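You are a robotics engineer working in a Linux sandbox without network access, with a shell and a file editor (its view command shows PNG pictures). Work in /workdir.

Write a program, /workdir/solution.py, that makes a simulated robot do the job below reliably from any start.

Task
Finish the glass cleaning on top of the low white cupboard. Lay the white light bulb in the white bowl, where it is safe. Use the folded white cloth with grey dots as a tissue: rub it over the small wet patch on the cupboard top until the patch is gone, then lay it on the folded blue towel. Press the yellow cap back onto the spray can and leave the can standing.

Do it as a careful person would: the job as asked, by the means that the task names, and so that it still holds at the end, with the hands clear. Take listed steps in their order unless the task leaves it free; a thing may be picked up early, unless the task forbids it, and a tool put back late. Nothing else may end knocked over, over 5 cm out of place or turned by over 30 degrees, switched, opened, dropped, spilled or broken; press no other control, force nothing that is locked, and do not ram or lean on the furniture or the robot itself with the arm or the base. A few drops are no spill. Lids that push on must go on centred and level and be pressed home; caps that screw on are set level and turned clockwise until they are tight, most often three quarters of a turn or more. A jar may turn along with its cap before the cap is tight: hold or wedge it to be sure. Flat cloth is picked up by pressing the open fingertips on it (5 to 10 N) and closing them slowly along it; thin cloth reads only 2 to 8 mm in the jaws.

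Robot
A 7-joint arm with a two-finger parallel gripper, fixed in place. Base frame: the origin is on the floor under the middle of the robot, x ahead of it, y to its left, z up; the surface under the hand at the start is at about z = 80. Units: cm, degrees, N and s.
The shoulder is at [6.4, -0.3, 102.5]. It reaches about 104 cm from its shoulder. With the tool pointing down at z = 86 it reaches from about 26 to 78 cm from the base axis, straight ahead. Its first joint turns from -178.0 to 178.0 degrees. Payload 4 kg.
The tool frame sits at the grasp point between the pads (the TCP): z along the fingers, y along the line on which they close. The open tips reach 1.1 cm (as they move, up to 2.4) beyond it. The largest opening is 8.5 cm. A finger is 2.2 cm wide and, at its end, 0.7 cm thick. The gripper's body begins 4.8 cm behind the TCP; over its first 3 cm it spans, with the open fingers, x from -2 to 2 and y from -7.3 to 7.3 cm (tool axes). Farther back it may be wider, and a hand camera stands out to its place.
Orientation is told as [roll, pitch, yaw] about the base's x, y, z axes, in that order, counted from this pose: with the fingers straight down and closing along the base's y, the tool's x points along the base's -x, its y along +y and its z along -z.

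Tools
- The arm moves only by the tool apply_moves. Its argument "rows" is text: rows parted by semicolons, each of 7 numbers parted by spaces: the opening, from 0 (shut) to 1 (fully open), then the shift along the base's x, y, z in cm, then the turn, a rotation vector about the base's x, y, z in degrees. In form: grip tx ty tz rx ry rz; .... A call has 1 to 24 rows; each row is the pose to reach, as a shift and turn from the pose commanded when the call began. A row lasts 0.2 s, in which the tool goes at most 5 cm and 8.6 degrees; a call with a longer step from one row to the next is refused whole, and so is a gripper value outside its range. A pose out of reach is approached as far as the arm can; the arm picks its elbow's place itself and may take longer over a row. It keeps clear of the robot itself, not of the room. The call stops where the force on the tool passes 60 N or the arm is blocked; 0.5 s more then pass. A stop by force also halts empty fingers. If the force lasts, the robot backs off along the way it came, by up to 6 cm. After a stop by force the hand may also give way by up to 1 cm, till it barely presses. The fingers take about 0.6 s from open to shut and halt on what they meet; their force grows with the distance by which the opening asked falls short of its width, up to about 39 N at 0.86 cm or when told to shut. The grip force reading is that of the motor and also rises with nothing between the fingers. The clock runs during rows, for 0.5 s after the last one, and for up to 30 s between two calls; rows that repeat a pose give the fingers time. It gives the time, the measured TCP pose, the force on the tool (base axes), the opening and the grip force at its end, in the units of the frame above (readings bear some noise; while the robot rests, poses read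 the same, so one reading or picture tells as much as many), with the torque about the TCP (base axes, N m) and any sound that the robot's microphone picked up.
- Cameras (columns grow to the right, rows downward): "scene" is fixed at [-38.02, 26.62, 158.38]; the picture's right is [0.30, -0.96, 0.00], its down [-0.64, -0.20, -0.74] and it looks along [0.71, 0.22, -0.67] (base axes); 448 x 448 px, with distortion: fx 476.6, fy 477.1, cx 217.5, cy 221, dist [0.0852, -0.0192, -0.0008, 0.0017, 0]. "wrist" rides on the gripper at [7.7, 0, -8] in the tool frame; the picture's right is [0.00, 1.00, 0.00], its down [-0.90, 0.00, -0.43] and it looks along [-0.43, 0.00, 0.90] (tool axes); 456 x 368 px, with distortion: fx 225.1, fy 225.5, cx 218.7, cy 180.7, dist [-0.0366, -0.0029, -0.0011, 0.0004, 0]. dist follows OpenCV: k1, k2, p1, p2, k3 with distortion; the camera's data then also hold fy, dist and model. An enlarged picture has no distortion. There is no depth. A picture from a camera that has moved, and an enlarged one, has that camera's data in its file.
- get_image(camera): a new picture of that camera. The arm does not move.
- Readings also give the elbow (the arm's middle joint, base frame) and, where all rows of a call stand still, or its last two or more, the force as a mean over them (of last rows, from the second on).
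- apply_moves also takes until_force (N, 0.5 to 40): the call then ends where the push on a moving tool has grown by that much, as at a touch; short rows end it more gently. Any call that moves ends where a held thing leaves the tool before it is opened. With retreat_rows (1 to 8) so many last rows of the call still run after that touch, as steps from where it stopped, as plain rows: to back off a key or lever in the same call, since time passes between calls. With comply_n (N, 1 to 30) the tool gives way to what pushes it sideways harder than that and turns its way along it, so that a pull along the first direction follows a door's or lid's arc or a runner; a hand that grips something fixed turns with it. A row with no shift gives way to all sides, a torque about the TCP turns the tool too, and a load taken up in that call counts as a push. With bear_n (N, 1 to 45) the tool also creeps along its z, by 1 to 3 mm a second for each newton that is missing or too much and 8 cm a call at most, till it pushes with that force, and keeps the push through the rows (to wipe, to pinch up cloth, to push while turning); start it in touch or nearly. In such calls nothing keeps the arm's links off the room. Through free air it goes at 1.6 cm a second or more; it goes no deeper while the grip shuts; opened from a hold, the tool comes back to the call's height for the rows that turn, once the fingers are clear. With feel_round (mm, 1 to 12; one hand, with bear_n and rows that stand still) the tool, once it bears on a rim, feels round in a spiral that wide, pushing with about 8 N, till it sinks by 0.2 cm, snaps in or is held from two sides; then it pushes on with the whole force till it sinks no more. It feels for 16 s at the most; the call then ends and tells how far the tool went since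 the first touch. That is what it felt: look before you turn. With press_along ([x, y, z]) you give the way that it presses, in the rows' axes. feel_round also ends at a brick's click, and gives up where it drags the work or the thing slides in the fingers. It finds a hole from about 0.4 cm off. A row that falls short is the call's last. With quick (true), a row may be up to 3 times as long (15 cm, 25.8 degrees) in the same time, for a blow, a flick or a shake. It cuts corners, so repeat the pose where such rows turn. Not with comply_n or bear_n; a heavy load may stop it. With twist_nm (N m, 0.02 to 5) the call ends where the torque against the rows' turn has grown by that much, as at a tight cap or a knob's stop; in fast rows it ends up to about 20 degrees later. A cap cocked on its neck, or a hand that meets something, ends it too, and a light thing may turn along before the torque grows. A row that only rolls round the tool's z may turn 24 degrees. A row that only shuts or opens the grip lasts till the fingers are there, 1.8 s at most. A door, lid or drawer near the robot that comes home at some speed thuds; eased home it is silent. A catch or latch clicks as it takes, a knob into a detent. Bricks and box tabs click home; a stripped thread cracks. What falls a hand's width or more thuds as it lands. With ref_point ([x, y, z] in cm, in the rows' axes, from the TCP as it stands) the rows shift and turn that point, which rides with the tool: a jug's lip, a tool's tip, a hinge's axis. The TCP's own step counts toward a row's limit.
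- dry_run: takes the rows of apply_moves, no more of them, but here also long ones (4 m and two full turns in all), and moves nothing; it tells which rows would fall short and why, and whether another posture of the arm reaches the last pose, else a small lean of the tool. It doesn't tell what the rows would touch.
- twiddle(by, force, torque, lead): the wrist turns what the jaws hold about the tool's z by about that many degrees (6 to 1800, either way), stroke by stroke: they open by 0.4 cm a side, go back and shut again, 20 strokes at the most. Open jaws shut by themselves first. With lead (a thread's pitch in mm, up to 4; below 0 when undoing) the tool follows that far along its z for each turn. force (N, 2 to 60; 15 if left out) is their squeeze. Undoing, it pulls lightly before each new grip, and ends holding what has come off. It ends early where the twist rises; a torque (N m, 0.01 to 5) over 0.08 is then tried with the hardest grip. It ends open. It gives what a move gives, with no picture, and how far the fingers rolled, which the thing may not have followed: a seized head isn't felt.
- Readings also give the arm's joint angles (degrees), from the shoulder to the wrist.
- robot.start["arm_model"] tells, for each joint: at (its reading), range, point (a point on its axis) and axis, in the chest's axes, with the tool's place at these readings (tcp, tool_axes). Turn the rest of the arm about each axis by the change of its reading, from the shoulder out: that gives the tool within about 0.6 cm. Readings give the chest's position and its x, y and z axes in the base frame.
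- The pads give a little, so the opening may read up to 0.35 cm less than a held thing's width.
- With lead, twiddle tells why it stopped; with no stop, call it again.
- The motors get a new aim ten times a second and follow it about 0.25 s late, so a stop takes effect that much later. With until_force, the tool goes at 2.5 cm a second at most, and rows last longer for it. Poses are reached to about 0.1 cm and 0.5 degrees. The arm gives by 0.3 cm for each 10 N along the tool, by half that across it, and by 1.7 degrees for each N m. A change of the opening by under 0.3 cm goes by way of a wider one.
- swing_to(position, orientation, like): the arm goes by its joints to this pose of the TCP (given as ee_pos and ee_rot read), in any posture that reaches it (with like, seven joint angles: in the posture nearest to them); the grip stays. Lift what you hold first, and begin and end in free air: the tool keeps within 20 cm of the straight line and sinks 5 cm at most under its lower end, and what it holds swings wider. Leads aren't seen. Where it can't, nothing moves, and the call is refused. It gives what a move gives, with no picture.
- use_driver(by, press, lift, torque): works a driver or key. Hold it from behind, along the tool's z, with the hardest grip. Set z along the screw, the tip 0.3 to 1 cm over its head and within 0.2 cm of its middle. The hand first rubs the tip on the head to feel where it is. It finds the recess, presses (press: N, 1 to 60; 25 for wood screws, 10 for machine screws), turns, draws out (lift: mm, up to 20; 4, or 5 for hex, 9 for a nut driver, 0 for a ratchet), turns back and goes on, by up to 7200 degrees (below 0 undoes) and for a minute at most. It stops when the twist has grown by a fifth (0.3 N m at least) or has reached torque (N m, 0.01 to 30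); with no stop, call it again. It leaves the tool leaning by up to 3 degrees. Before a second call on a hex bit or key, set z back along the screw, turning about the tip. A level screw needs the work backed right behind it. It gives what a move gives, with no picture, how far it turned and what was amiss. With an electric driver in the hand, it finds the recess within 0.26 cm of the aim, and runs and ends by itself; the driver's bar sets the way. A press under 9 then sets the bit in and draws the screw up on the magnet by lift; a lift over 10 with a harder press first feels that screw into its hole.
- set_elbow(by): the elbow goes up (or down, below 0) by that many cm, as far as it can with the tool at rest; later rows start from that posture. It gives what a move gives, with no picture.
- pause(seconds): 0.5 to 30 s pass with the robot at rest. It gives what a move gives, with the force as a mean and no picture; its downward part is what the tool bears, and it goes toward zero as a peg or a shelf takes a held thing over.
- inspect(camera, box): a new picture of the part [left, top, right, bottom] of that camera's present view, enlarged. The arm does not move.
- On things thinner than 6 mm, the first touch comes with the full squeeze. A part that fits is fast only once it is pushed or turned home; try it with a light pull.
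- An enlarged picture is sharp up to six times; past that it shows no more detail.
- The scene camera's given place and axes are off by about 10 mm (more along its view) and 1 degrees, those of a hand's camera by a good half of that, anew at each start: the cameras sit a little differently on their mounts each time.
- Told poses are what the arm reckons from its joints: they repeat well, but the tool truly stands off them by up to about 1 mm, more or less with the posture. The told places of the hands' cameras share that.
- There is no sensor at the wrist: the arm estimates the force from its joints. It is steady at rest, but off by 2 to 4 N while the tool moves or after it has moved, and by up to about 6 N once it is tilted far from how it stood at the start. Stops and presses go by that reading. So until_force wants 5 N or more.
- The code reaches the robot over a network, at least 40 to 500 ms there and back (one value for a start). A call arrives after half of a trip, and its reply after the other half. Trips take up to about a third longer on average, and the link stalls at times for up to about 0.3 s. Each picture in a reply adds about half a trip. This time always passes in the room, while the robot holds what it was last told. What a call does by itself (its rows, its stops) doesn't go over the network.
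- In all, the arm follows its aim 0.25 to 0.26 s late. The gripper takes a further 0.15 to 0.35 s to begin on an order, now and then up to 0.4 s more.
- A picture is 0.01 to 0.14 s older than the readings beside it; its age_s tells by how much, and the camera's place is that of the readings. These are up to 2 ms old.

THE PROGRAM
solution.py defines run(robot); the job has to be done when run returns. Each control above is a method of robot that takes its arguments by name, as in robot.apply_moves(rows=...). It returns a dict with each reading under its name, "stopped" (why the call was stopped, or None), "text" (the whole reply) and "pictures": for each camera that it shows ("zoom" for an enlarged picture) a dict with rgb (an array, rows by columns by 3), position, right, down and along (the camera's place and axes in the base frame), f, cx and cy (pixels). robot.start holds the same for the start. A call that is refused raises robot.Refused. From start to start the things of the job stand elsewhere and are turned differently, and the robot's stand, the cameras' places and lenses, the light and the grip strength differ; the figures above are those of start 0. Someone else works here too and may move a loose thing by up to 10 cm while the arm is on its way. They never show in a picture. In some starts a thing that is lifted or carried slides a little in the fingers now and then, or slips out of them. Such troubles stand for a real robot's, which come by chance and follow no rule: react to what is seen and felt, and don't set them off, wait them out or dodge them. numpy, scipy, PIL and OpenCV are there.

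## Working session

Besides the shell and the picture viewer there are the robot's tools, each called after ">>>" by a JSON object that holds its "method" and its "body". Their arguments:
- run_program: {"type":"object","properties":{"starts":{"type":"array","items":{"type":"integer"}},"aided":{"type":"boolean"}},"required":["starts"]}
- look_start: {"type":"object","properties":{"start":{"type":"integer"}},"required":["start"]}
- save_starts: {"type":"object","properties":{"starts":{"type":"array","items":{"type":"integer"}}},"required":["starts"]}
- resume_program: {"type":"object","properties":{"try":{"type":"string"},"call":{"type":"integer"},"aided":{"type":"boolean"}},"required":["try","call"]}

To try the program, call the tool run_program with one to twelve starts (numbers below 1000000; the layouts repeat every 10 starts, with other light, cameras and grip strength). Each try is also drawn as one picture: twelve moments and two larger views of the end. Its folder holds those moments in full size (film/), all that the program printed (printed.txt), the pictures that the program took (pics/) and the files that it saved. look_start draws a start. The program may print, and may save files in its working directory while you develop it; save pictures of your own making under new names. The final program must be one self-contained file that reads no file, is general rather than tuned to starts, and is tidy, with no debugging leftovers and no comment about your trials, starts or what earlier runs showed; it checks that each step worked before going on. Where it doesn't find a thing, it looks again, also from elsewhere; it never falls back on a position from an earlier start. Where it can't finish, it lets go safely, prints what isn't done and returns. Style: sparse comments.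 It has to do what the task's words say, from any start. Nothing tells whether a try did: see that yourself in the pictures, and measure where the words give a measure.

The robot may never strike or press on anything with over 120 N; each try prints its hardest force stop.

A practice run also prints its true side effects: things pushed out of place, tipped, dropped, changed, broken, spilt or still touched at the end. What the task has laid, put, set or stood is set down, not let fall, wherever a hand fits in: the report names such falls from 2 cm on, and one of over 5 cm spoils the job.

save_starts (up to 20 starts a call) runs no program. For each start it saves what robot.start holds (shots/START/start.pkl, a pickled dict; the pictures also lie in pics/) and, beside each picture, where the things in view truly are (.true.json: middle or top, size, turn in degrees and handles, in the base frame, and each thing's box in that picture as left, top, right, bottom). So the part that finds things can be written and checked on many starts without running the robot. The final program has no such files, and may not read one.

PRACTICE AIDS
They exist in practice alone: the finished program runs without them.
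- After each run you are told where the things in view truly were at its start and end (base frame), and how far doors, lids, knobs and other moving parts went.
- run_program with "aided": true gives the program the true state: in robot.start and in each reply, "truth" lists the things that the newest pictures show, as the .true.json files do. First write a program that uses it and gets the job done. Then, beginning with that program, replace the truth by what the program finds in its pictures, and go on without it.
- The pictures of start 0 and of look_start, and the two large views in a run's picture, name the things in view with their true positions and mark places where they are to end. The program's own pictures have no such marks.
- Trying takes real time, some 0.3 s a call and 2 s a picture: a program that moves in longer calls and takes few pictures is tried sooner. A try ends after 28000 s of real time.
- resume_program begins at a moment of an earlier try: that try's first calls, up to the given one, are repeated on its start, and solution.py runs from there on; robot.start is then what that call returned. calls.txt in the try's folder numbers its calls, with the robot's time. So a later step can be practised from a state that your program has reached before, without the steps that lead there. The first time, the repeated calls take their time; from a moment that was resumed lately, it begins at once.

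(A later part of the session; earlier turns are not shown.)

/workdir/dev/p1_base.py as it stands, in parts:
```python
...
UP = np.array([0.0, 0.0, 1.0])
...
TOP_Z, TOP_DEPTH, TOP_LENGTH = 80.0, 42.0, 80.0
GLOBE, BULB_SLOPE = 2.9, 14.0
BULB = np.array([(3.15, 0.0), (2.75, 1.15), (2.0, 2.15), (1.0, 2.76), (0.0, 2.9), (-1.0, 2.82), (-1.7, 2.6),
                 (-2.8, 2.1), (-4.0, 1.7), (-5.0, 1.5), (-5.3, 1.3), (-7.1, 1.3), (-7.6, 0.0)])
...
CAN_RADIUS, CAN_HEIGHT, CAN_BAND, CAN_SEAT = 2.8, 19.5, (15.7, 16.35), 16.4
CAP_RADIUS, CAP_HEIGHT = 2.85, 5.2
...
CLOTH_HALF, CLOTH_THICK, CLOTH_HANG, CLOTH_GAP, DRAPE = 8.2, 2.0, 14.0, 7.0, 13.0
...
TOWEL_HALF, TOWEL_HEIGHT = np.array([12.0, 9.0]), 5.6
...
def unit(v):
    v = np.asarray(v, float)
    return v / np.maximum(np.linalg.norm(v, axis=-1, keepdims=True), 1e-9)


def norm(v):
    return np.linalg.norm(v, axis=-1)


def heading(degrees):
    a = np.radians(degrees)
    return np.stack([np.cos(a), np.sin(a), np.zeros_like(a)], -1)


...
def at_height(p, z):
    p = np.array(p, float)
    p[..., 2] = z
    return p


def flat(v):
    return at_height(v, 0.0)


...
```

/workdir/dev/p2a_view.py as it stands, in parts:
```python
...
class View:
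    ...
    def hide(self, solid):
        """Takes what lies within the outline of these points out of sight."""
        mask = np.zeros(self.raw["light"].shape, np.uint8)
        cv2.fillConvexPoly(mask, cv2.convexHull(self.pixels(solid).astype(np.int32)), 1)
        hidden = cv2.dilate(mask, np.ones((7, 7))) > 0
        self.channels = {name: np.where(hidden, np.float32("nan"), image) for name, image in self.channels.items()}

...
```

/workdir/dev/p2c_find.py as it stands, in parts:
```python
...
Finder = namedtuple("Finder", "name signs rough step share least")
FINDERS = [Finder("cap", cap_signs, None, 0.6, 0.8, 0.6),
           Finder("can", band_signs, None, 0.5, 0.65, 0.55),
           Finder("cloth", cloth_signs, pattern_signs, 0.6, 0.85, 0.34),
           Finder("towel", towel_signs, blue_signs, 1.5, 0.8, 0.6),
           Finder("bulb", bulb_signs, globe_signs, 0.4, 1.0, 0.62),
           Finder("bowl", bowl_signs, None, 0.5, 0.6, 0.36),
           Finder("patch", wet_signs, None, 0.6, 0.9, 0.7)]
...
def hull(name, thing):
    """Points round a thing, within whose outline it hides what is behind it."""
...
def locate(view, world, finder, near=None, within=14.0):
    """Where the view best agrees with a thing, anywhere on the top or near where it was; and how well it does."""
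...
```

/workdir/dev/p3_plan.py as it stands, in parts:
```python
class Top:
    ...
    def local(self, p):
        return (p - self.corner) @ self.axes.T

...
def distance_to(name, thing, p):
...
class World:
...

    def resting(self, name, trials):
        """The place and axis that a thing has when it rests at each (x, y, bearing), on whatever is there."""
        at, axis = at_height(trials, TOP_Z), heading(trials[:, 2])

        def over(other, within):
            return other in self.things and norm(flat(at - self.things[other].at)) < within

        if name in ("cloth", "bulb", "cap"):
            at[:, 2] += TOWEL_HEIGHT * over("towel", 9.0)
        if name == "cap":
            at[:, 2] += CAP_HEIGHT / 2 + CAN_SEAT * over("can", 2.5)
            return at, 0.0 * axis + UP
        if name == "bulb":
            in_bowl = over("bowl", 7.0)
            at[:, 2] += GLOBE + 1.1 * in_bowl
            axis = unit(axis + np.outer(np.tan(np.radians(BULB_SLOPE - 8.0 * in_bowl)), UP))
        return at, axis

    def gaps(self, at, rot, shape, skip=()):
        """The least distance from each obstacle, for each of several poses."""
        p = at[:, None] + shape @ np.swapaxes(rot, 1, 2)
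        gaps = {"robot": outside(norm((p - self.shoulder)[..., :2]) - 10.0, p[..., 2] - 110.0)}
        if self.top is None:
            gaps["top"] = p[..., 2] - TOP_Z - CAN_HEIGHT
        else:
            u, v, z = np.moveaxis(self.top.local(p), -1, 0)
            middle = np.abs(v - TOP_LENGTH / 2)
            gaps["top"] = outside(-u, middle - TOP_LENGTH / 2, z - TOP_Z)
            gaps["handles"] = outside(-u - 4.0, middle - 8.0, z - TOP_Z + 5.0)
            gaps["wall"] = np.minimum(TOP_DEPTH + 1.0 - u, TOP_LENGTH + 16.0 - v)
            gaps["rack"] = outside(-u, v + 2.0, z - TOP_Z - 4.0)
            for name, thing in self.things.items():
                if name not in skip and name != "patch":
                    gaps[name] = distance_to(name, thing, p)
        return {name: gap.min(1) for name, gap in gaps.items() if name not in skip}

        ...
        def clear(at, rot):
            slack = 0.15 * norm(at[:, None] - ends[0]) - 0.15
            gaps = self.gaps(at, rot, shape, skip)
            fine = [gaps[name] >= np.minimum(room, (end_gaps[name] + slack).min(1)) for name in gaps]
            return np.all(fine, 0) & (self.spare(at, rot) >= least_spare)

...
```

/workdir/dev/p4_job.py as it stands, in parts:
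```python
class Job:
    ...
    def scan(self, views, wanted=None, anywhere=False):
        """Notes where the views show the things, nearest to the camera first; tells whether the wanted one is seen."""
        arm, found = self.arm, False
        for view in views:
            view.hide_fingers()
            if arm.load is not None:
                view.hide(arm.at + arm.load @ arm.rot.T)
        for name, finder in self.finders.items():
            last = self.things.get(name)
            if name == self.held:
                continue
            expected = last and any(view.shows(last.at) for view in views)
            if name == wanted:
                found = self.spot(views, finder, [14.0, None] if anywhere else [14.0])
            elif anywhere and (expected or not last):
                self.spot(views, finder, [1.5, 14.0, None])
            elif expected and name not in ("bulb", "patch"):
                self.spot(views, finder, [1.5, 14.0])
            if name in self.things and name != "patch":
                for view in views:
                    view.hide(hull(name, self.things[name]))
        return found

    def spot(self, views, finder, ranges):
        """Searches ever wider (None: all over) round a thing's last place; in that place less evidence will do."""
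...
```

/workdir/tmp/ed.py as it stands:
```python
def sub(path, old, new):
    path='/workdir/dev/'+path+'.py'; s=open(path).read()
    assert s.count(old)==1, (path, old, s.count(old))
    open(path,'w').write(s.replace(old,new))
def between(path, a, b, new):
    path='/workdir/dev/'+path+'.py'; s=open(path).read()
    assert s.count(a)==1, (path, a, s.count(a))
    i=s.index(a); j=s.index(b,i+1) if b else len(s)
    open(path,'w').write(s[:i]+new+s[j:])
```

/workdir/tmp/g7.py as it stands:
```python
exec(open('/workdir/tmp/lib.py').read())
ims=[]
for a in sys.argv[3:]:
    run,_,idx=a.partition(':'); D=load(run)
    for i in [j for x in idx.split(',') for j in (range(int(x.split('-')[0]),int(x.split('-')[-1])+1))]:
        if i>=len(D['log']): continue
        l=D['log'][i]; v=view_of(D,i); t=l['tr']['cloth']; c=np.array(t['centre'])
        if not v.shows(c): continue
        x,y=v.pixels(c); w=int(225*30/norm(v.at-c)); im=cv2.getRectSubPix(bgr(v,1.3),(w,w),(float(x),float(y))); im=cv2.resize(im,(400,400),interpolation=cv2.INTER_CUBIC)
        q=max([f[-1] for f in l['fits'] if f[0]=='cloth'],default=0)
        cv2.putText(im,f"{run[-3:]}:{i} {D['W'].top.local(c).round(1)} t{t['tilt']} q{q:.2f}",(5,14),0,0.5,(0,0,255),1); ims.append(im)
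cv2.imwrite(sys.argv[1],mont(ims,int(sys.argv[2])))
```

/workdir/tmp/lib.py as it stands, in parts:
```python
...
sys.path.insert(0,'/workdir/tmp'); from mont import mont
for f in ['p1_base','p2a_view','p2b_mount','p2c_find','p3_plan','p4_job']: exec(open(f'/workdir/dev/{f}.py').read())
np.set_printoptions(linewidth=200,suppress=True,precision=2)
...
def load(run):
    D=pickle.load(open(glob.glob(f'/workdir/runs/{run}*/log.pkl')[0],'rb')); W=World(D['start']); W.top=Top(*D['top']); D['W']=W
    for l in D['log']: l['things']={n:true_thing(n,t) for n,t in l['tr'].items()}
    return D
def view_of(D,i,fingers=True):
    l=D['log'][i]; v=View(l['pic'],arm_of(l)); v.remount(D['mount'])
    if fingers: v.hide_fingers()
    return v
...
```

>>> {"method": "run_program", "body": {"starts": [211,212,214,213,216,218], "aided": true}}

```text
start 211: the program ran to its end; ended at 423 s after 176 calls; force stops 0; side effects: folded cloth tipped; picture: runs/024_start211/film.png
truly, at the start (base frame, cm): light bulb middle [17.7, 74.2, 82.9], turned 103.0 degrees; serving bowl middle [56.1, 43.4, 84.0], turned -135.0 degrees; folded cleaning cloth middle [22.0, 48.3, 81.0], turned 43.0 degrees; folded hand towel middle [36.8, 32.5, 82.7], turned -135.0 degrees; furniture polish can middle [30.3, 65.2, 89.7], turned 79.0 degrees
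truly, at the end (base frame, cm): light bulb middle [55.9, 43.1, 83.8], turned 79.0 degrees; serving bowl middle [56.1, 43.2, 84.0], turned -135.0 degrees; folded cleaning cloth middle [36.1, 30.9, 86.5], turned -172.0 degrees; folded hand towel middle [37.4, 32.2, 82.7], turned -134.0 degrees; furniture polish can middle [30.3, 65.2, 89.7], turned 79.0 degrees; lid middle [41.0, 58.0, 82.6], turned -135.0 degrees
truly, parts that move: left low cupboard door turns from 0 (shut) to 108 (open) degrees: 0 at the start, 0 to 0 on the way, 0 at the end; right low cupboard door turns from 0 (shut) to 108 (open) degrees: 0 at the start, 0 to 0 on the way, 0 at the end
{'bulb': [16], 'cloth': [27, 13]}
find_top ok call 10 pic 5 t 18.2 cpu 11
   {'cap': [32.9, 36.3], 'can': [30.1, 48.7], 'cloth': [12.7, 42.2], 'towel': [11.3, 21.0], 'bulb': [29.2, 65.9], 'bowl': [33.3, 15.1], 'patch': [14.6, 65.9]}
  DROP bulb row 11 at [18.2 51.3 91.4] call 19
stow_bulb: it slipped out of the fingers
   call 21 ['stow_bulb:1113', 'bring:1028', 'travel:806', 'follow:756', 'send:745', 'take:727'] [20.03 58.25 91.36] 4.92
  not seen bulb pic 11 [0.41]
  not seen bulb pic 13 [0.4]
stow_bulb ok call 49 pic 16 t 105.4 cpu 11
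  spot cloth pic 18 err 0.1 at [ 8.  54.2 80. ] from [ 7.  59.8 80. ]
  DROP cloth row 13 at [  8.7  31.8 102.9] call 77
lay_cloth: it slipped out of the fingers
   call 79 ['lay_cloth:1317', 'bring:1028', 'travel:806', 'follow:756', 'send:745', 'take:727'] [ 27.05  37.68 102.92] 0.0
  refused after call 82 swing_to it found no way there; nothing moved {'position': [39.0, 35.0, 116.0], 'orientation': [0.0, 26.0, -132.0], 'like': [48.0, 10.0, 0.0, 100.0, 0.0, 60.0, 0.0]} [ 17.  17.  11. 120. 108. -91.  49.]
  MOVED towel [36.8, 32.5, 82.7] -135.0 -> [37.4, 32.2, 82.7] -134.0 0 call 97 hand [25.41, 38.91, 86.37]
  DROP cloth row 13 at [ 4.6 60.4 97.3] call 117
lay_cloth: it slipped out of the fingers
   call 119 ['lay_cloth:1303', 'take_cloth:1276', 'follow:756', 'send:745', 'take:727'] [ 3.95 54.98 97.32] 0.0
  spot cloth pic 34 err 1.5 at [ 8.8 63.4 80. ] from [ 4.6 67.  80. ]
  MOVED cloth [36.3, 31.1, 88.1] -173.0 -> [36.1, 30.9, 86.5] -172.0 180 call 165 hand [29.55, 18.71, 96.98]
lay_cloth ok call 169 pic 38 t 414.8 cpu 15
END [('stow_bulb', True), ('lay_cloth', True)]

start 212: the program ran to its end; ended at 420 s after 188 calls; force stops 0; side effects: folded cloth tipped; picture: runs/024_start212/film.png
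truly, at the start (base frame, cm): light bulb middle [10.8, 84.4, 82.9], turned 39.0 degrees; serving bowl middle [52.5, 39.8, 84.0], turned -135.0 degrees; folded cleaning cloth middle [14.7, 48.2, 81.0], turned 69.0 degrees; folded hand towel middle [33.2, 29.0, 82.7], turned -135.0 degrees; furniture polish can middle [27.7, 66.5, 89.7], turned -104.0 degrees
truly, at the end (base frame, cm): light bulb middle [52.3, 39.7, 83.0], turned -48.0 degrees; serving bowl middle [52.5, 39.8, 84.0], turned -135.0 degrees; folded cleaning cloth middle [33.2, 29.5, 86.5], turned -72.0 degrees; folded hand towel middle [33.2, 29.0, 82.7], turned -135.0 degrees; furniture polish can middle [27.7, 66.5, 89.7], turned -104.0 degrees; lid middle [37.5, 54.5, 82.6], turned -135.0 degrees
truly, parts that move: left low cupboard door turns from 0 (shut) to 108 (open) degrees: 0 at the start, 0 to 0 on the way, -0 at the end; right low cupboard door turns from 0 (shut) to 108 (open) degrees: 0 at the start, 0 to 0 on the way, 0 at the end
{'bulb': [12], 'cloth': [29, 14]}
find_top ok call 10 pic 5 t 14.1 cpu 11
   {'cap': [32.7, 36.7], 'can': [34.1, 51.8], 'cloth': [12.1, 47.8], 'towel': [11.7, 21.1], 'bulb': [37.7, 76.5], 'bowl': [33.2, 15.1], 'patch': [14.6, 66.2]}
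  DROP bulb row 7 at [29.8 63.6 88.9] call 19
stow_bulb: it slipped out of the fingers
   call 21 ['stow_bulb:1113', 'bring:1028', 'travel:806', 'follow:756', 'send:745', 'take:727'] [16.27 71.16 88.89] 4.91
stow_bulb ok call 46 pic 14 t 94.7 cpu 10
  DROP cloth row 15 at [  9.4  30.7 103. ] call 74
lay_cloth: it slipped out of the fingers
   call 76 ['lay_cloth:1317', 'bring:1028', 'travel:806', 'follow:756', 'send:745', 'take:727'] [ 25.14  33.36 102.96] 0.0
  spot cloth pic 24 err 1.1 at [ 3.6 60.2 80. ] from [ 4.7 65.3 80. ]
  DROP cloth row 14 at [ 4.7 63.5 97.3] call 131
lay_cloth: it slipped out of the fingers
   call 133 ['lay_cloth:1303', 'take_cloth:1276', 'follow:756', 'send:745', 'take:727'] [-1.45 53.24 97.3 ] 0.0
  MOVED cloth [33.6, 30.0, 88.4] -72.0 -> [33.2, 29.5, 86.5] -72.0 180 call 178 hand [26.7, 14.61, 97.16]
lay_cloth ok call 182 pic 38 t 413.4 cpu 17
END [('stow_bulb', True), ('lay_cloth', True)]

start 214: the program ran to its end; ended at 388 s after 192 calls; force stops 0; side effects: folded cloth tipped; folded cloth was dropped, not set down; picture: runs/024_start214/film.png
truly, at the start (base frame, cm): light bulb middle [54.3, 56.9, 82.9], turned -180.0 degrees; serving bowl middle [65.3, -4.0, 84.0], turned 180.0 degrees; folded cleaning cloth middle [46.4, 24.9, 81.0], turned 11.0 degrees; folded hand towel middle [44.0, 2.0, 82.7], turned 180.0 degrees; furniture polish can middle [65.7, 25.4, 89.7], turned 102.0 degrees
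truly, at the end (base frame, cm): light bulb middle [65.7, -3.2, 83.1], turned -178.0 degrees; serving bowl middle [65.5, -4.0, 84.0], turned 180.0 degrees; folded cleaning cloth middle [30.2, 14.3, 80.2], turned 61.0 degrees; folded hand towel middle [44.0, 2.0, 82.7], turned 180.0 degrees; furniture polish can middle [65.7, 25.4, 89.7], turned 102.0 degrees; lid middle [72.1, 22.4, 82.6], turned 173.0 degrees
truly, parts that move: left low cupboard door turns from 0 (shut) to 108 (open) degrees: 0 at the start, 0 to 0 on the way, -0 at the end; right low cupboard door turns from 0 (shut) to 108 (open) degrees: 0 at the start, 0 to 0 on the way, 0 at the end
{'bulb': [28], 'cloth': [27, 15]}
find_top ok call 10 pic 5 t 19.0 cpu 11
   {'cap': [33.2, 36.3], 'can': [33.8, 44.3], 'cloth': [13.7, 45.9], 'towel': [12.2, 20.5], 'bulb': [20.0, 76.4], 'bowl': [33.4, 15.0], 'patch': [14.7, 65.8]}
  DROP bulb row 23 at [22.6 29.  93.7] call 19
  MOVED cap [65.0, 17.0, 82.6] 180.0 -> [72.1, 21.9, 82.6] 172.0 0 call 20 hand [54.63, 10.11, 93.69]
stow_bulb: it slipped out of the fingers
   call 21 ['stow_bulb:1113', 'bring:1028', 'travel:806', 'follow:756', 'send:745', 'take:727'] [54.63 10.11 93.69] 4.93
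  spot cap pic 12 err 0.6 at [40.4 41.3 82.6] from [33.2 36.3 82.6]
stow_bulb ok call 51 pic 17 t 118.8 cpu 18
  spot cloth pic 19 err 0.1 at [ 8.1 55.3 80. ] from [ 7.4 60.3 80. ]
  DROP cloth row 13 at [ 10.1  38.  102.6] call 85
lay_cloth: it slipped out of the fingers
   call 87 ['lay_cloth:1317', 'bring:1028', 'travel:806', 'follow:756', 'send:745', 'take:727'] [ 42.05  19.15 102.64] 0.0
lay_cloth: cannot find the cloth
   call 109 ['lay_cloth:1299', 'find:1003'] [ 57.54  39.78 111.9 ] 8.51
lay_cloth: cannot find the cloth
   call 128 ['lay_cloth:1299', 'find:1003'] [ 46.1   -0.15 111.8 ] 8.51
lay_cloth: cannot find the cloth
   call 147 ['lay_cloth:1299', 'find:1003'] [ 57.66  39.79 111.88] 8.51
lay_cloth: cannot find the cloth
   call 166 ['lay_cloth:1299', 'find:1003'] [ 46.07  -0.14 111.81] 8.51
lay_cloth: cannot find the cloth
   call 185 ['lay_cloth:1299', 'find:1003'] [ 57.6   39.84 111.82] 8.51
lay_cloth FAILED call 186 pic 67 t 380.6 cpu 36
END [('stow_bulb', True), ('lay_cloth', False)]

start 213: the program ran to its end; ended at 292 s after 164 calls; force stops 0; side effects: light bulb was dropped, not set down; light bulb was let fall 7 cm into its place; picture: runs/024_start213/film.png
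truly, at the start (base frame, cm): light bulb middle [12.2, 77.4, 82.9], turned -47.0 degrees; serving bowl middle [52.5, 46.9, 84.0], turned -135.0 degrees; folded cleaning cloth middle [16.3, 54.4, 81.0], turned -135.0 degrees; folded hand towel middle [33.2, 36.1, 82.7], turned -135.0 degrees; furniture polish can middle [26.4, 64.5, 89.7], turned 141.0 degrees
truly, at the end (base frame, cm): light bulb middle [24.1, 50.4, 82.9], turned -31.0 degrees; serving bowl middle [52.5, 46.9, 84.0], turned -135.0 degrees; folded cleaning cloth middle [36.7, 39.6, 88.2], turned 143.0 degrees; folded hand towel middle [33.3, 36.0, 82.7], turned -135.0 degrees; furniture polish can middle [26.4, 64.5, 89.7], turned 141.0 degrees; lid middle [37.5, 61.5, 82.6], turned -135.0 degrees
truly, parts that move: left low cupboard door turns from 0 (shut) to 108 (open) degrees: 0 at the start, 0 to 0 on the way, -0 at the end; right low cupboard door turns from 0 (shut) to 108 (open) degrees: 0 at the start, 0 to 0 on the way, 0 at the end
{'bulb': [21], 'cloth': [32, 10]}
find_top ok call 10 pic 5 t 14.7 cpu 10
   {'cap': [33.1, 36.2], 'can': [27.3, 45.9], 'cloth': [13.4, 43.8], 'towel': [12.4, 21.3], 'bulb': [26.0, 63.0], 'bowl': [33.4, 15.1], 'patch': [14.6, 65.9]}
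  DROP bulb row 16 at [16.4 35.8 91. ] call 19
stow_bulb: it slipped out of the fingers
   call 21 ['stow_bulb:1113', 'bring:1028', 'travel:806', 'follow:756', 'send:745', 'take:727'] [25.89 49.66 90.94] 4.92
  spot cloth pic 9 err 2.7 at [12.9 43.5 80. ] from [13.4 43.8 80. ]
stow_bulb: cannot find the bulb
   call 41 ['stow_bulb:1097', 'find:1003'] [ 15.73  73.82 111.34] 8.52
stow_bulb: cannot find the bulb
   call 60 ['stow_bulb:1097', 'find:1003'] [ 36.7   35.87 111.92] 8.52
stow_bulb: cannot find the bulb
   call 79 ['stow_bulb:1097', 'find:1003'] [ 15.77  73.81 111.25] 8.52
stow_bulb: cannot find the bulb
   call 98 ['stow_bulb:1097', 'find:1003'] [ 36.73  35.88 111.86] 8.52
stow_bulb: cannot find the bulb
   call 117 ['stow_bulb:1097', 'find:1003'] [ 15.78  73.82 111.36] 8.52
stow_bulb FAILED call 118 pic 52 t 178.6 cpu 35
  MOVED bulb [26.3, 49.6, 83.5] -48.0 -> [24.1, 50.4, 82.9] -31.0 1 call 126 hand [7.18, 58.63, 83.98]
  spot cloth pic 54 err 0.2 at [ 7.3 57.3 80. ] from [ 6.2 63.1 80. ]
  DROP cloth row 18 at [ 10.8  20.9 102.1] call 144
lay_cloth: it slipped out of the fingers
   call 146 ['lay_cloth:1317', 'bring:1028', 'travel:806', 'follow:756', 'send:745', 'take:727'] [ 32.31  35.31 102.04] 0.0
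lay_cloth ok call 158 pic 60 t 285.7 cpu 8
END [('stow_bulb', False), ('lay_cloth', True)]

start 216: the program ran to its end; ended at 392 s after 171 calls; force stops 0; side effects: folded cloth tipped; picture: runs/024_start216/film.png
truly, at the start (base frame, cm): light bulb middle [16.5, 78.2, 82.9], turned 62.0 degrees; serving bowl middle [56.1, 43.4, 84.0], turned -135.0 degrees; folded cleaning cloth middle [22.1, 52.3, 81.0], turned 96.0 degrees; folded hand towel middle [36.8, 32.5, 82.7], turned -135.0 degrees; furniture polish can middle [30.2, 72.3, 89.7], turned 78.0 degrees
truly, at the end (base frame, cm): light bulb middle [55.4, 43.1, 83.0], turned -71.0 degrees; serving bowl middle [56.1, 43.4, 84.0], turned -135.0 degrees; folded cleaning cloth middle [36.4, 32.6, 86.5], turned -1.0 degrees; folded hand towel middle [36.8, 32.5, 82.7], turned -135.0 degrees; furniture polish can middle [30.2, 72.3, 89.7], turned 78.0 degrees; lid middle [41.0, 58.0, 82.6], turned -135.0 degrees
truly, parts that move: left low cupboard door turns from 0 (shut) to 108 (open) degrees: 0 at the start, 0 to 0 on the way, -0 at the end; right low cupboard door turns from 0 (shut) to 108 (open) degrees: 0 at the start, 0 to 0 on the way, 0 at the end
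{'bulb': [12], 'cloth': [29, 15]}
find_top ok call 11 pic 5 t 18.9 cpu 11
   {'cap': [32.9, 36.3], 'can': [35.1, 53.8], 'cloth': [15.5, 45.1], 'towel': [12.2, 20.3], 'bulb': [31.9, 68.3], 'bowl': [33.3, 15.0], 'patch': [14.8, 65.9]}
  DROP bulb row 7 at [26.6 57.  92.8] call 20
stow_bulb: it slipped out of the fingers
   call 22 ['stow_bulb:1113', 'bring:1028', 'travel:806', 'follow:756', 'send:745', 'take:727'] [21.84 68.45 92.78] 4.91
stow_bulb ok call 47 pic 14 t 101.0 cpu 13
  spot cloth pic 16 err 0.2 at [10.5 57.3 80. ] from [ 7.4 61.4 80. ]
  DROP cloth row 15 at [  9.4  29.8 103.3] call 82
lay_cloth: it slipped out of the fingers
   call 84 ['lay_cloth:1317', 'bring:1028', 'travel:806', 'follow:756', 'send:745', 'take:727'] [ 28.84  37.   103.32] 0.0
  DROP cloth row 1 at [ 5.  54.1 97.7] call 116
lay_cloth: it slipped out of the fingers
   call 118 ['lay_cloth:1317', 'bring:1028', 'travel:806', 'follow:756', 'send:745', 'take:727'] [ 8.59 51.21 97.68] 0.0
  MOVED cloth [36.6, 32.8, 88.9] -4.0 -> [36.4, 32.6, 86.5] -1.0 180 call 161 hand [29.19, 20.11, 97.68]
lay_cloth ok call 165 pic 36 t 384.9 cpu 16
END [('stow_bulb', True), ('lay_cloth', True)]

start 218: the program ran to its end; ended at 625 s after 254 calls; force stops 0; side effects: light bulb was dropped, not set down; light bulb was let fall 7 cm into its place; picture: runs/024_start218/film.png
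truly, at the start (base frame, cm): light bulb middle [27.6, 69.1, 82.9], turned 50.0 degrees; serving bowl middle [52.5, 39.8, 84.0], turned -135.0 degrees; folded cleaning cloth middle [13.7, 49.5, 81.0], turned -35.0 degrees; folded hand towel middle [33.2, 29.0, 82.7], turned -135.0 degrees; furniture polish can middle [28.9, 57.9, 89.7], turned -87.0 degrees; lid middle [37.5, 54.5, 82.6], turned -135.0 degrees
truly, at the end (base frame, cm): light bulb middle [22.3, 57.0, 82.9], turned 58.0 degrees; serving bowl middle [52.5, 39.8, 84.0], turned -135.0 degrees; folded cleaning cloth middle [31.8, 30.0, 86.5], turned -67.0 degrees; folded hand towel middle [33.2, 29.0, 82.7], turned -135.0 degrees; furniture polish can middle [29.0, 58.0, 89.7], turned -87.0 degrees; lid middle [37.5, 54.5, 82.6], turned -135.0 degrees
truly, parts that move: left low cupboard door turns from 0 (shut) to 108 (open) degrees: 0 at the start, 0 to 0 on the way, 0 at the end; right low cupboard door turns from 0 (shut) to 108 (open) degrees: 0 at the start, 0 to 0 on the way, 0 at the end
n bulb pic 18 [0.44]
  spot bulb pic 21 err 42.8 at [25.6  4.7 82.9] from [25.5  4.8 82.9]
  not seen bulb pic 22 [0.46]
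  not seen bulb pic 26 [0.54]
stow_bulb: cannot find the bulb
   call 65 ['stow_bulb:1097', 'find:1003'] [51.29 20.91 94.21] 8.52
  not seen bulb pic 27 [0.43]
  spot bulb pic 30 err 42.7 at [25.5  4.8 82.9] from [25.6  4.7 82.9]
  not seen bulb pic 31 [0.49]
  not seen bulb pic 35 [0.53]
stow_bulb: cannot find the bulb
   call 85 ['stow_bulb:1097', 'find:1003'] [51.29 20.82 94.23] 8.52
  not seen bulb pic 36 [0.43]
  spot bulb pic 39 err 42.9 at [25.7  4.6 82.9] from [25.5  4.8 82.9]
  not seen bulb pic 40 [0.46]
  spot bulb pic 43 err 43.0 at [26.2  4.5 82.9] from [25.7  4.6 82.9]
  not seen bulb pic 44 [0.53]
stow_bulb: cannot find the bulb
   call 105 ['stow_bulb:1097', 'find:1003'] [51.81 21.05 94.16] 8.52
  not seen bulb pic 45 [0.45]
  spot bulb pic 48 err 42.8 at [25.7  4.7 82.9] from [26.2  4.5 82.9]
  not seen bulb pic 49 [0.46]
  not seen bulb pic 53 [0.51]
stow_bulb: cannot find the bulb
   call 125 ['stow_bulb:1097', 'find:1003'] [51.38 20.92 94.24] 8.52
stow_bulb FAILED call 127 pic 54 t 273.8 cpu 39
  spot can pic 55 err 1.3 at [30.4 43.5 80. ] from [29.7 44.7 80. ]
  MOVED bulb [22.8, 55.1, 83.6] 78.0 -> [23.2, 53.4, 82.9] 92.0 17 call 135 hand [3.7, 52.21, 83.95]
  spot cloth pic 56 err 0.3 at [ 7.1 61.1 80. ] from [ 4.9 66.1 80. ]
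  DROP cloth row 14 at [  9.5  32.8 102.5] call 154
  MOVED bulb [23.2, 53.4, 82.9] 92.0 -> [23.2, 54.6, 82.9] 91.0 17 call 155 hand [23.07, 35.87, 102.52]
lay_cloth: it slipped out of the fingers
   call 156 ['lay_cloth:1317', 'bring:1028', 'travel:806', 'follow:756', 'send:745', 'take:727'] [ 22.98  35.88 102.53] 0.0
  spot bulb pic 60 err 43.1 at [25.8  4.5 82.9] from [25.7  4.7 82.9]
  MOVED bulb [23.2, 54.6, 82.9] 91.0 -> [22.3, 57.0, 82.9] 58.0 17 call 176 hand [9.46, 46.67, 83.92]
  spot cloth pic 64 err 0.4 at [ 7.9 53.6 80. ] from [ 6.1 58.4 80. ]
  DROP cloth row 5 at [ 6.6 48.1 99.3] call 197
lay_cloth: it slipped out of the fingers
   call 199 ['lay_cloth:1317', 'bring:1028', 'travel:806', 'follow:756', 'send:745', 'take:727'] [10.14 44.61 99.27] 0.0
  spot bulb pic 68 err 44.3 at [26.   4.5 82.9] from [25.8  4.5 82.9]
  MOVED cloth [31.5, 30.5, 87.9] -68.0 -> [31.8, 30.0, 86.5] -67.0 0 call 244 hand [27.35, 16.32, 97.79]
lay_cloth ok call 248 pic 76 t 615.9 cpu 20
  spot bulb pic 78 err 44.5 at [26.2  4.3 82.9] from [26.   4.5 82.9]
END [('stow_bulb', False), ('lay_cloth', True)]
```

```bash
cd /workdir && sed -e "s/l\['tr'\]\['cloth'\]/l['tr'][os.environ.get('T','cloth')]/; s/f\[0\]=='cloth'/f[0]==os.environ.get('T','cloth')/" -i tmp/g7.py && T=bulb OMP_NUM_THREADS=1 python tmp/g7.py tmp/o.png 4 024_start213:7-12 024_start218:7-12,14-16 024_start211:8-14; head -30 runs/024_start218/printed.txt
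```

```text
{'bulb': [17], 'cloth': [28, 19]}
find_top ok call 10 pic 5 t 19.2 cpu 10
   {'cap': [33.1, 36.2], 'can': [29.5, 44.5], 'cloth': [14.5, 50.0], 'towel': [12.0, 20.8], 'bulb': [38.6, 53.4], 'bowl': [33.3, 15.1], 'patch': [14.7, 65.8]}
  DROP bulb row 12 at [19.5 45.1 91.6] call 19
stow_bulb: it slipped out of the fingers
   call 21 ['stow_bulb:1113', 'bring:1028', 'travel:806', 'follow:756', 'send:745', 'take:727'] [21.35 51.58 91.53] 4.92
  spot bulb pic 12 err 42.7 at [25.5  4.8 82.9] from None
  not seen bulb pic 13 [0.48]
  not seen bulb pic 17 [0.56]
stow_bulb: cannot find the bulb
   call 45 ['stow_bulb:1097', 'find:1003'] [51.25 20.85 94.16] 8.52
  not seen bulb pic 18 [0.44]
  spot bulb pic 21 err 42.8 at [25.6  4.7 82.9] from [25.5  4.8 82.9]
  not seen bulb pic 22 [0.46]
  not seen bulb pic 26 [0.54]
stow_bulb: cannot find the bulb
   call 65 ['stow_bulb:1097', 'find:1003'] [51.29 20.91 94.21] 8.52
  not seen bulb pic 27 [0.43]
  spot bulb pic 30 err 42.7 at [25.5  4.8 82.9] from [25.6  4.7 82.9]
  not seen bulb pic 31 [0.49]
  not seen bulb pic 35 [0.53]
stow_bulb: cannot find the bulb
   call 85 ['stow_bulb:1097', 'find:1003'] [51.29 20.82 94.23] 8.52
  not seen bulb pic 36 [0.43]
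  spot bulb pic 39 err 42.9 at [25.7  4.6 82.9] from [25.5  4.8 82.9]
  not seen bulb pic 40 [0.46]
  spot bulb pic 43 err 43.0 at [26.2  4.5 82.9] from [25.7  4.6 82.9]
  not seen bulb pic 44 [0.53]
stow_bulb: cannot find the bulb
   call 105 ['stow_bulb:1097', 'find:1003'] [51.81 21.05 94.16] 8.52
```

View /workdir/tmp/o.png

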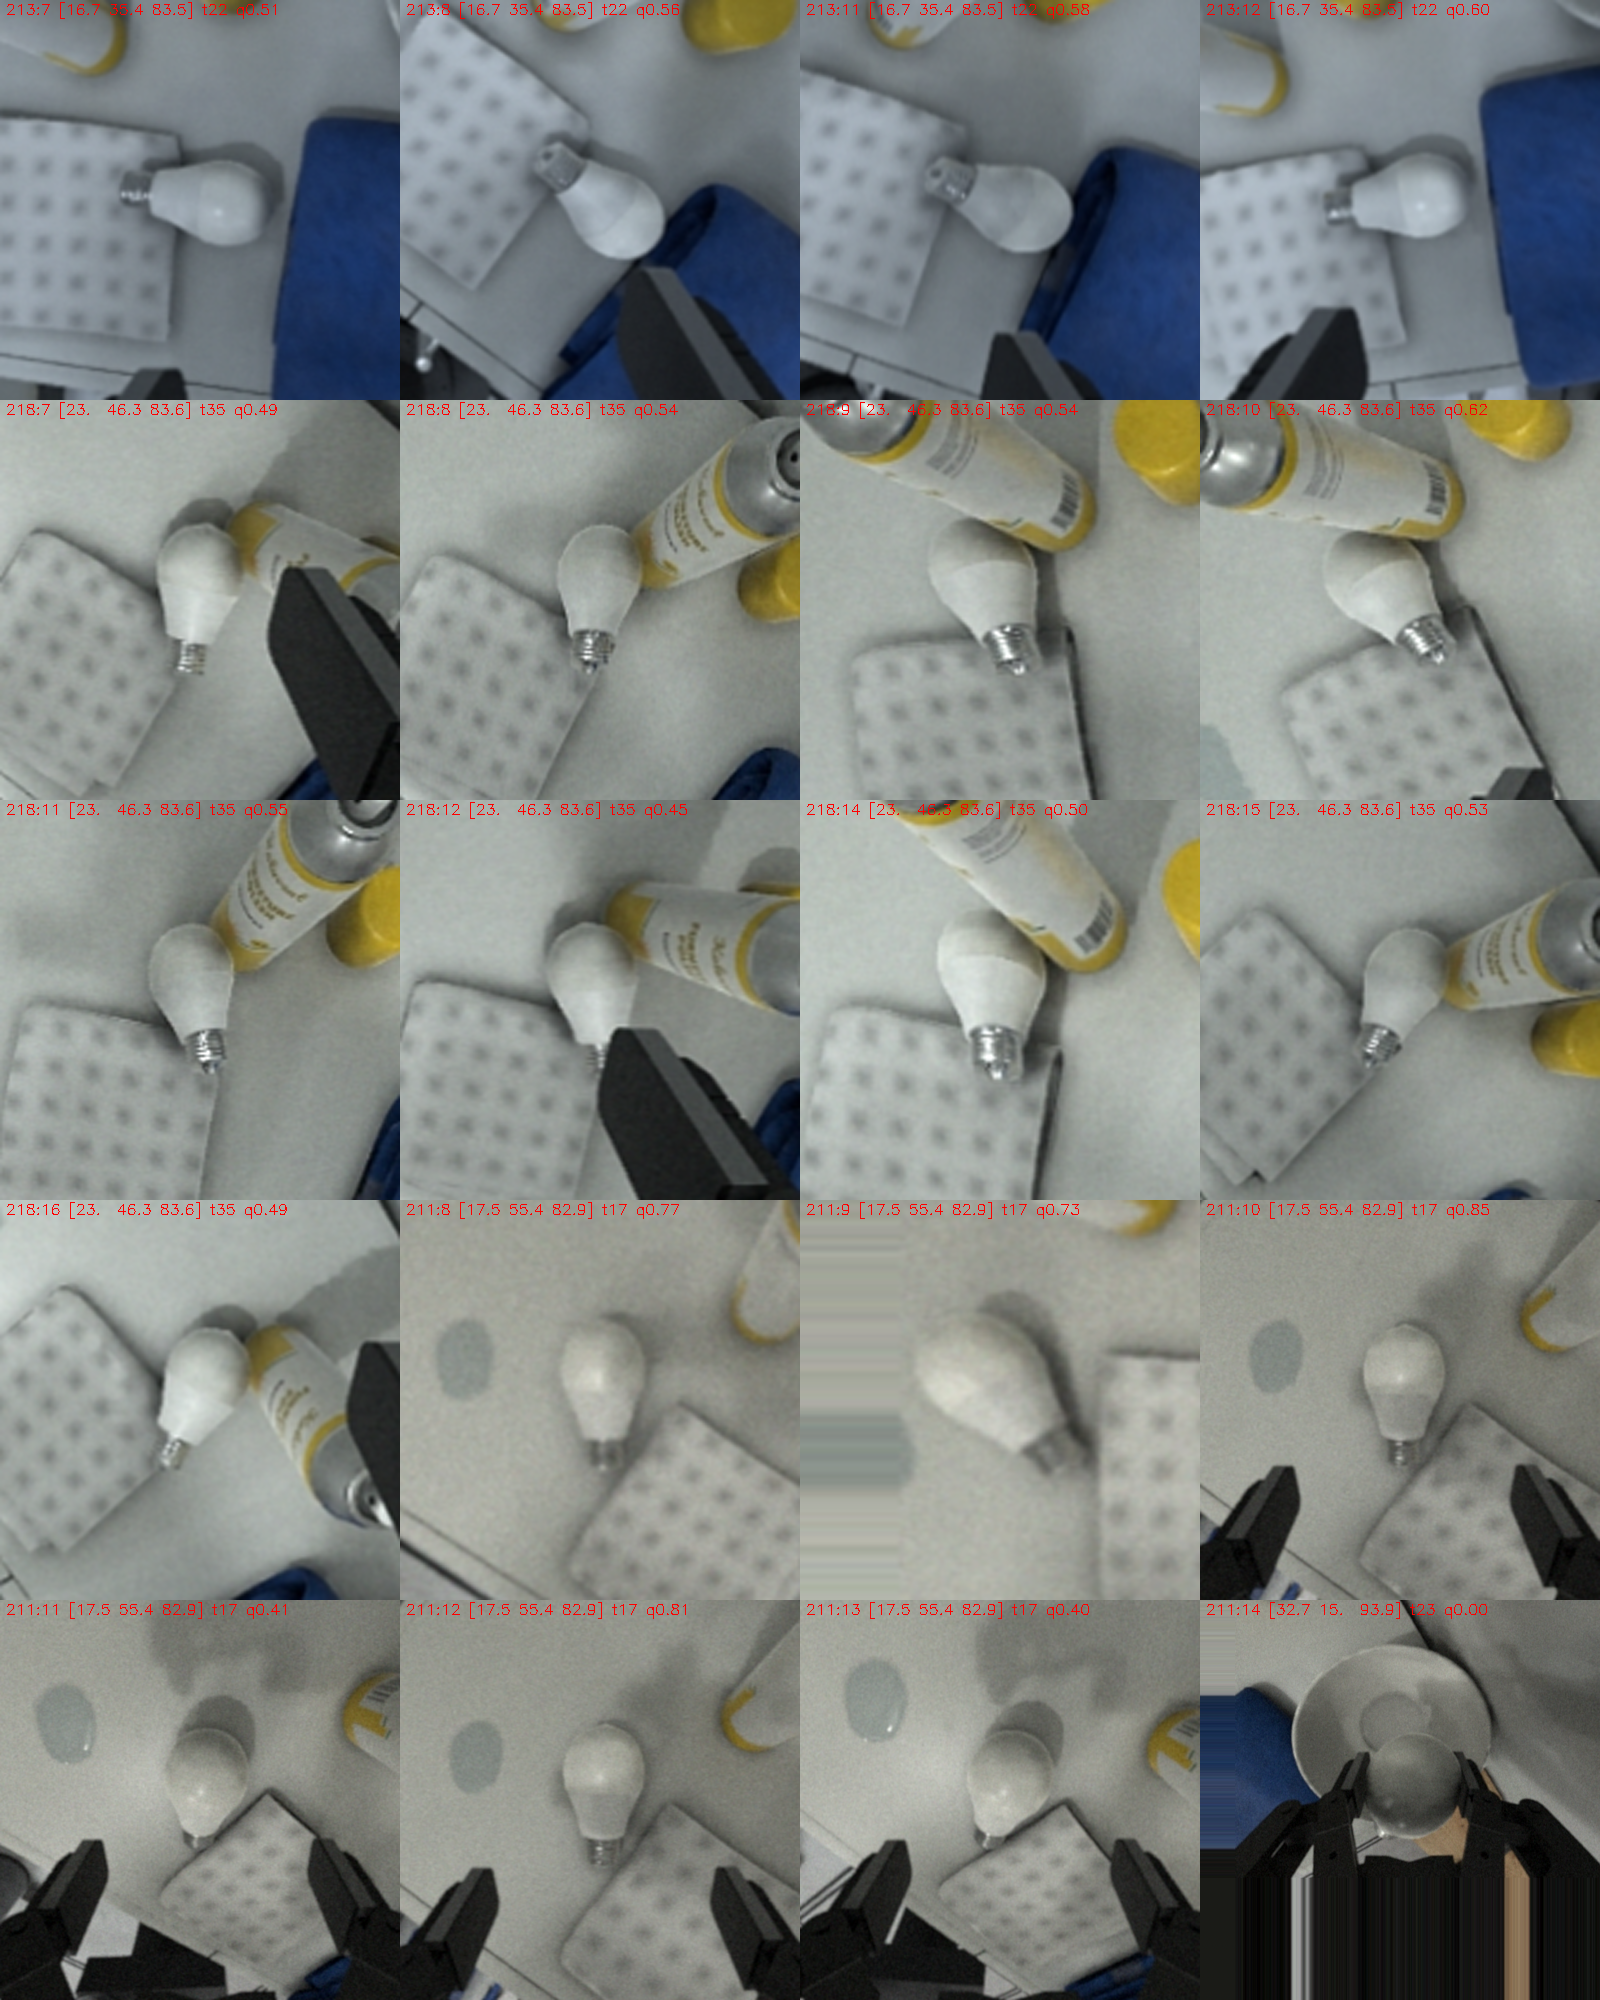

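```bash
cd /workdir && cat > tmp/e.py <<'E'
exec(open('/workdir/tmp/ed.py').read())
between('p3_plan','''    def resting(self, name, trials):''','''    def gaps(self''','''    def support(self, p, skip=None):
        """The height of the top under each point, with the towel and the cloth where they lie."""
        z = np.full(p.shape[:-1], TOP_Z)
        for name, height in (("towel", TOWEL_HEIGHT), ("cloth", CLOTH_THICK)):
            if name in self.things and name != skip:
                z += height * (distance_to(name, self.things[name], at_height(p, TOP_Z)) < -0.8)
        return z

    def resting(self, name, trials):
        """The place and axis that a thing has when it rests at each (x, y, bearing), on whatever is there."""
        at, axis = at_height(trials, TOP_Z), heading(trials[:, 2])

        def over(other, within):
            return other in self.things and norm(flat(at - self.things[other].at)) < within

        if name in ("cloth", "bulb", "cap"):
            at[:, 2] = self.support(at, name)
        if name == "cap":
            at[:, 2] += CAP_HEIGHT / 2 + CAN_SEAT * over("can", 2.5)
            return at, 0.0 * axis + UP
        if name == "bulb":
            along, radius = BULB[[7, 8, 11]].T
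            at[:, 2] += GLOBE
            neck = self.support(at[:, None] + along[:, None] * axis[:, None]) + radius
            rise = ((neck - at[:, 2:]) / along).min(1).clip(-0.7, 0.5)
            in_bowl = over("bowl", 7.0)
            at[:, 2] += 1.1 * in_bowl
            axis = unit(axis + np.outer(1.1 * rise - 0.14 * in_bowl, UP))
        return at, axis

''')
sub('p1_base','''GLOBE, BULB_SLOPE = 2.9, 14.0''','''GLOBE = 2.9''')
sub('p2c_find','''           Finder("bulb", bulb_signs, globe_signs, 0.4, 1.0, 0.62),
''','')
sub('p2c_find','''           Finder("cloth", cloth_signs''','''           Finder("bulb", bulb_signs, globe_signs, 0.4, 1.0, 0.62),
           Finder("cloth", cloth_signs''')
sub('p4_job','''self.spot(views, finder, [14.0, None] if anywhere else [14.0])''','''self.spot(views, finder, [None if anywhere else 14.0])''')
E
python tmp/e.py; grep -n BULB_SLOPE dev/p*.py; cat > tmp/m5.py <<'E'
exec(open('/workdir/tmp/lib.py').read())
F={f.name:f for f in FINDERS}
for a in sys.argv[1:]:
    run,_,idx=a.partition(':'); D=load(run); W=D['W']
    for i in [j for x in idx.split(',') for j in (range(int(x.split('-')[0]),int(x.split('-')[-1])+1))]:
        l=D['log'][i]; v=view_of(D,i); W.things.clear(); W.things.update(l['things'])
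        for n in ('cap','can'):
            if n in W.things: v.hide(hull(n,W.things[n]))
        tb=W.things.pop('bulb',None)
        th,q=locate(v,W,F['bulb'])
        if tb is not None: v.hide(hull('bulb',tb))
        t2,q2=locate(v,W,F['bulb'])
        print(run[-3:],i,'q %.2f'%q,W.top.local(th.at).round(1),th.axis.round(2),'err',tb and round(float(norm(flat(th.at-tb.at))),1),'| false %.2f'%q2,W.top.local(t2.at).round(1),flush=True)
E
OMP_NUM_THREADS=1 python tmp/m5.py 024_start213:2-12 024_start218:2-12 2>&1 | grep -v Warn > tmp/a.txt & OMP_NUM_THREADS=1 python tmp/m5.py 024_start211:2-13 024_start214:2-12 2>&1 | grep -v Warn > tmp/b.txt; wait; cat tmp/a.txt tmp/b.txt
```

```text
213 2 q 0.59 [26.8 24.  82.9] [-0.51  0.83  0.24] err 38.9 | false 0.59 [26.8 24.  82.9]
213 3 q 0.83 [26.2 63.5 82.9] [ 0.66 -0.71  0.24] err 0.5 | false 0.61 [23.2  7.2 82.9]
213 4 q 0.87 [26.  63.  82.9] [ 0.66 -0.71  0.24] err 0.2 | false 0.52 [38.1 76.  82.9]
213 5 q 0.88 [26.1 63.1 82.9] [ 0.66 -0.71  0.24] err 0.1 | false 0.48 [17.8 51.3 84.9]
213 6 q 0.90 [26.  63.  82.9] [ 0.67 -0.7   0.24] err 0.2 | false 0.48 [36.5 72.9 82.9]
213 7 q 0.87 [16.6 34.  82.9] [ 0.71 -0.71 -0.06] err 0.8 | false 0.55 [26.8 24.1 82.9]
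213 8 q 0.75 [16.5 32.8 82.9] [ 0.68 -0.73 -0.06] err 0.5 | false 0.66 [23.2  7.5 82.9]
213 9 q 0.51 [38.  76.  82.9] [0.92 0.31 0.24] err 47.8 | false 0.51 [38.  76.  82.9]
213 10 q 0.52 [38.3 42.1 82.9] [-0.9   0.37  0.24] err 23.5 | false 0.52 [38.3 42.1 82.9]
213 11 q 0.80 [16.6 33.  82.9] [ 0.7  -0.71 -0.06] err 0.3 | false 0.55 [ 4.  74.6 82.9]
213 12 q 0.86 [16.7 33.9 82.9] [ 0.71 -0.7  -0.06] err 0.6 | false 0.60 [26.3  4.6 82.9]
218 2 q 0.55 [26.9 24.2 82.9] [-0.52  0.82  0.24] err 31.3 | false 0.55 [26.9 24.2 82.9]
218 3 q 0.80 [38.9 53.5 82.9] [0.61 0.76 0.24] err 0.6 | false 0.60 [22.7  7.2 82.9]
218 4 q 0.82 [38.6 53.4 82.9] [0.59 0.77 0.24] err 0.2 | false 0.50 [38.  75.8 82.9]
218 5 q 0.83 [38.4 53.6 82.9] [0.61 0.76 0.24] err 0.2 | false 0.43 [25.6 51.2 82.9]
218 6 q 0.84 [38.6 53.3 82.9] [0.6  0.76 0.24] err 0.2 | false 0.44 [37.8 33.3 82.9]
218 7 q 0.71 [24.5 47.5 82.9] [ 0.17  0.98 -0.06] err 0.3 | false 0.50 [37.9 29.7 82.9]
218 8 q 0.62 [22.9  7.6 82.9] [ 0.35 -0.91  0.24] err 40.0 | false 0.62 [22.9  7.6 82.9]
218 9 q 0.58 [26.7 24.  82.9] [-0.56  0.8   0.24] err 23.6 | false 0.58 [26.7 24.  82.9]
218 10 q 0.62 [25.5  4.8 82.9] [-0.95 -0.22  0.24] err 42.7 | false 0.62 [25.5  4.8 82.9]
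218 11 q 0.57 [25.  47.6 82.9] [ 0.19  0.98 -0.06] err 0.3 | false 0.55 [ 3.9 74.8 82.9]
218 12 q 0.51 [17.5 55.3 84.9] [-0.89  0.35  0.3 ] err 10.7 | false 0.51 [17.5 55.3 84.9]
211 2 q 0.53 [ 6.4 32.  82.9] [-0.82 -0.53  0.24] err 40.9 | false 0.53 [ 6.4 32.  82.9]
211 3 q 0.66 [29.4 66.2 82.9] [-0.14  0.96  0.24] err 0.4 | false 0.62 [23.2  7.  82.9]
211 4 q 0.72 [29.2 65.9 82.9] [-0.19  0.95  0.24] err 0.2 | false 0.54 [18.1 48.9 84.9]
211 5 q 0.77 [29.2 66.1 82.9] [-0.26  0.94  0.24] err 0.2 | false 0.49 [36.9 74.8 82.9]
211 6 q 0.81 [29.2 66.  82.9] [-0.23  0.94  0.24] err 0.1 | false 0.44 [37.4 74.  82.9]
211 7 q 0.62 [19.4 56.1 82.9] [0.23 0.94 0.24] err 0.3 | false 0.53 [18.1 48.1 84.9]
211 8 q 0.77 [19.6 56.5 82.9] [0.2  0.95 0.24] err 0.2 | false 0.62 [23.5  7.3 82.9]
211 9 q 0.73 [19.3 56.6 82.9] [0.21 0.95 0.24] err 0.2 | false 0.54 [26.5 24.2 82.9]
211 10 q 0.85 [19.6 56.4 82.9] [0.19 0.95 0.24] err 0.2 | false 0.49 [16.7 48.2 84.9]
211 11 q 0.48 [16.8 49.4 84.9] [0.82 0.48 0.3 ] err 7.4 | false 0.48 [16.8 49.4 84.9]
211 12 q 0.81 [19.6 56.5 82.9] [0.19 0.95 0.24] err 0.2 | false 0.49 [16.6 48.1 84.9]
211 13 q 0.54 [18.7 55.9 82.9] [0.2  0.95 0.24] err 0.9 | false 0.47 [18.2 49.6 84.9]
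214 2 q 0.59 [26.7 24.1 82.9] [0.19 0.95 0.24] err 52.2 | false 0.59 [26.7 24.1 82.9]
214 3 q 0.76 [20.  76.4 82.9] [-0.97  0.07  0.24] err 0.6 | false 0.66 [23.   7.  82.9]
214 4 q 0.83 [19.8 76.1 82.9] [-0.97 -0.02  0.24] err 0.4 | false 0.51 [38.  76.  82.9]
214 5 q 0.84 [20.2 75.8 82.9] [-0.97 -0.06  0.24] err 0.2 | false 0.46 [35.2 76.2 82.9]
214 6 q 0.65 [20.1 75.8 82.9] [-0.97 -0.02  0.24] err 0.0 | false 0.44 [ 7.8 76.4 82.9]
214 7 q 0.55 [26.7 23.8 82.9] [0.18 0.95 0.24] err 14.5 | false 0.55 [26.7 23.8 82.9]
214 8 q 0.69 [34.  36.6 82.9] [-0.95  0.21  0.24] err 0.7 | false 0.66 [23.4  7.2 82.9]
214 9 q 0.51 [38.  75.9 82.9] [ 0.86 -0.46  0.24] err 39.5 | false 0.51 [38.  75.9 82.9]
214 10 q 0.50 [18.3 50.9 84.9] [ 0.95 -0.04  0.3 ] err 20.7 | false 0.50 [18.3 50.9 84.9]
214 11 q 0.65 [34.  36.6 82.9] [-0.95  0.22  0.24] err 0.7 | false 0.57 [ 4.  39.1 82.9]
214 12 q 0.57 [25.6  4.7 82.9] [-0.85  0.47  0.24] err 32.8 | false 0.57 [25.6  4.7 82.9]
```

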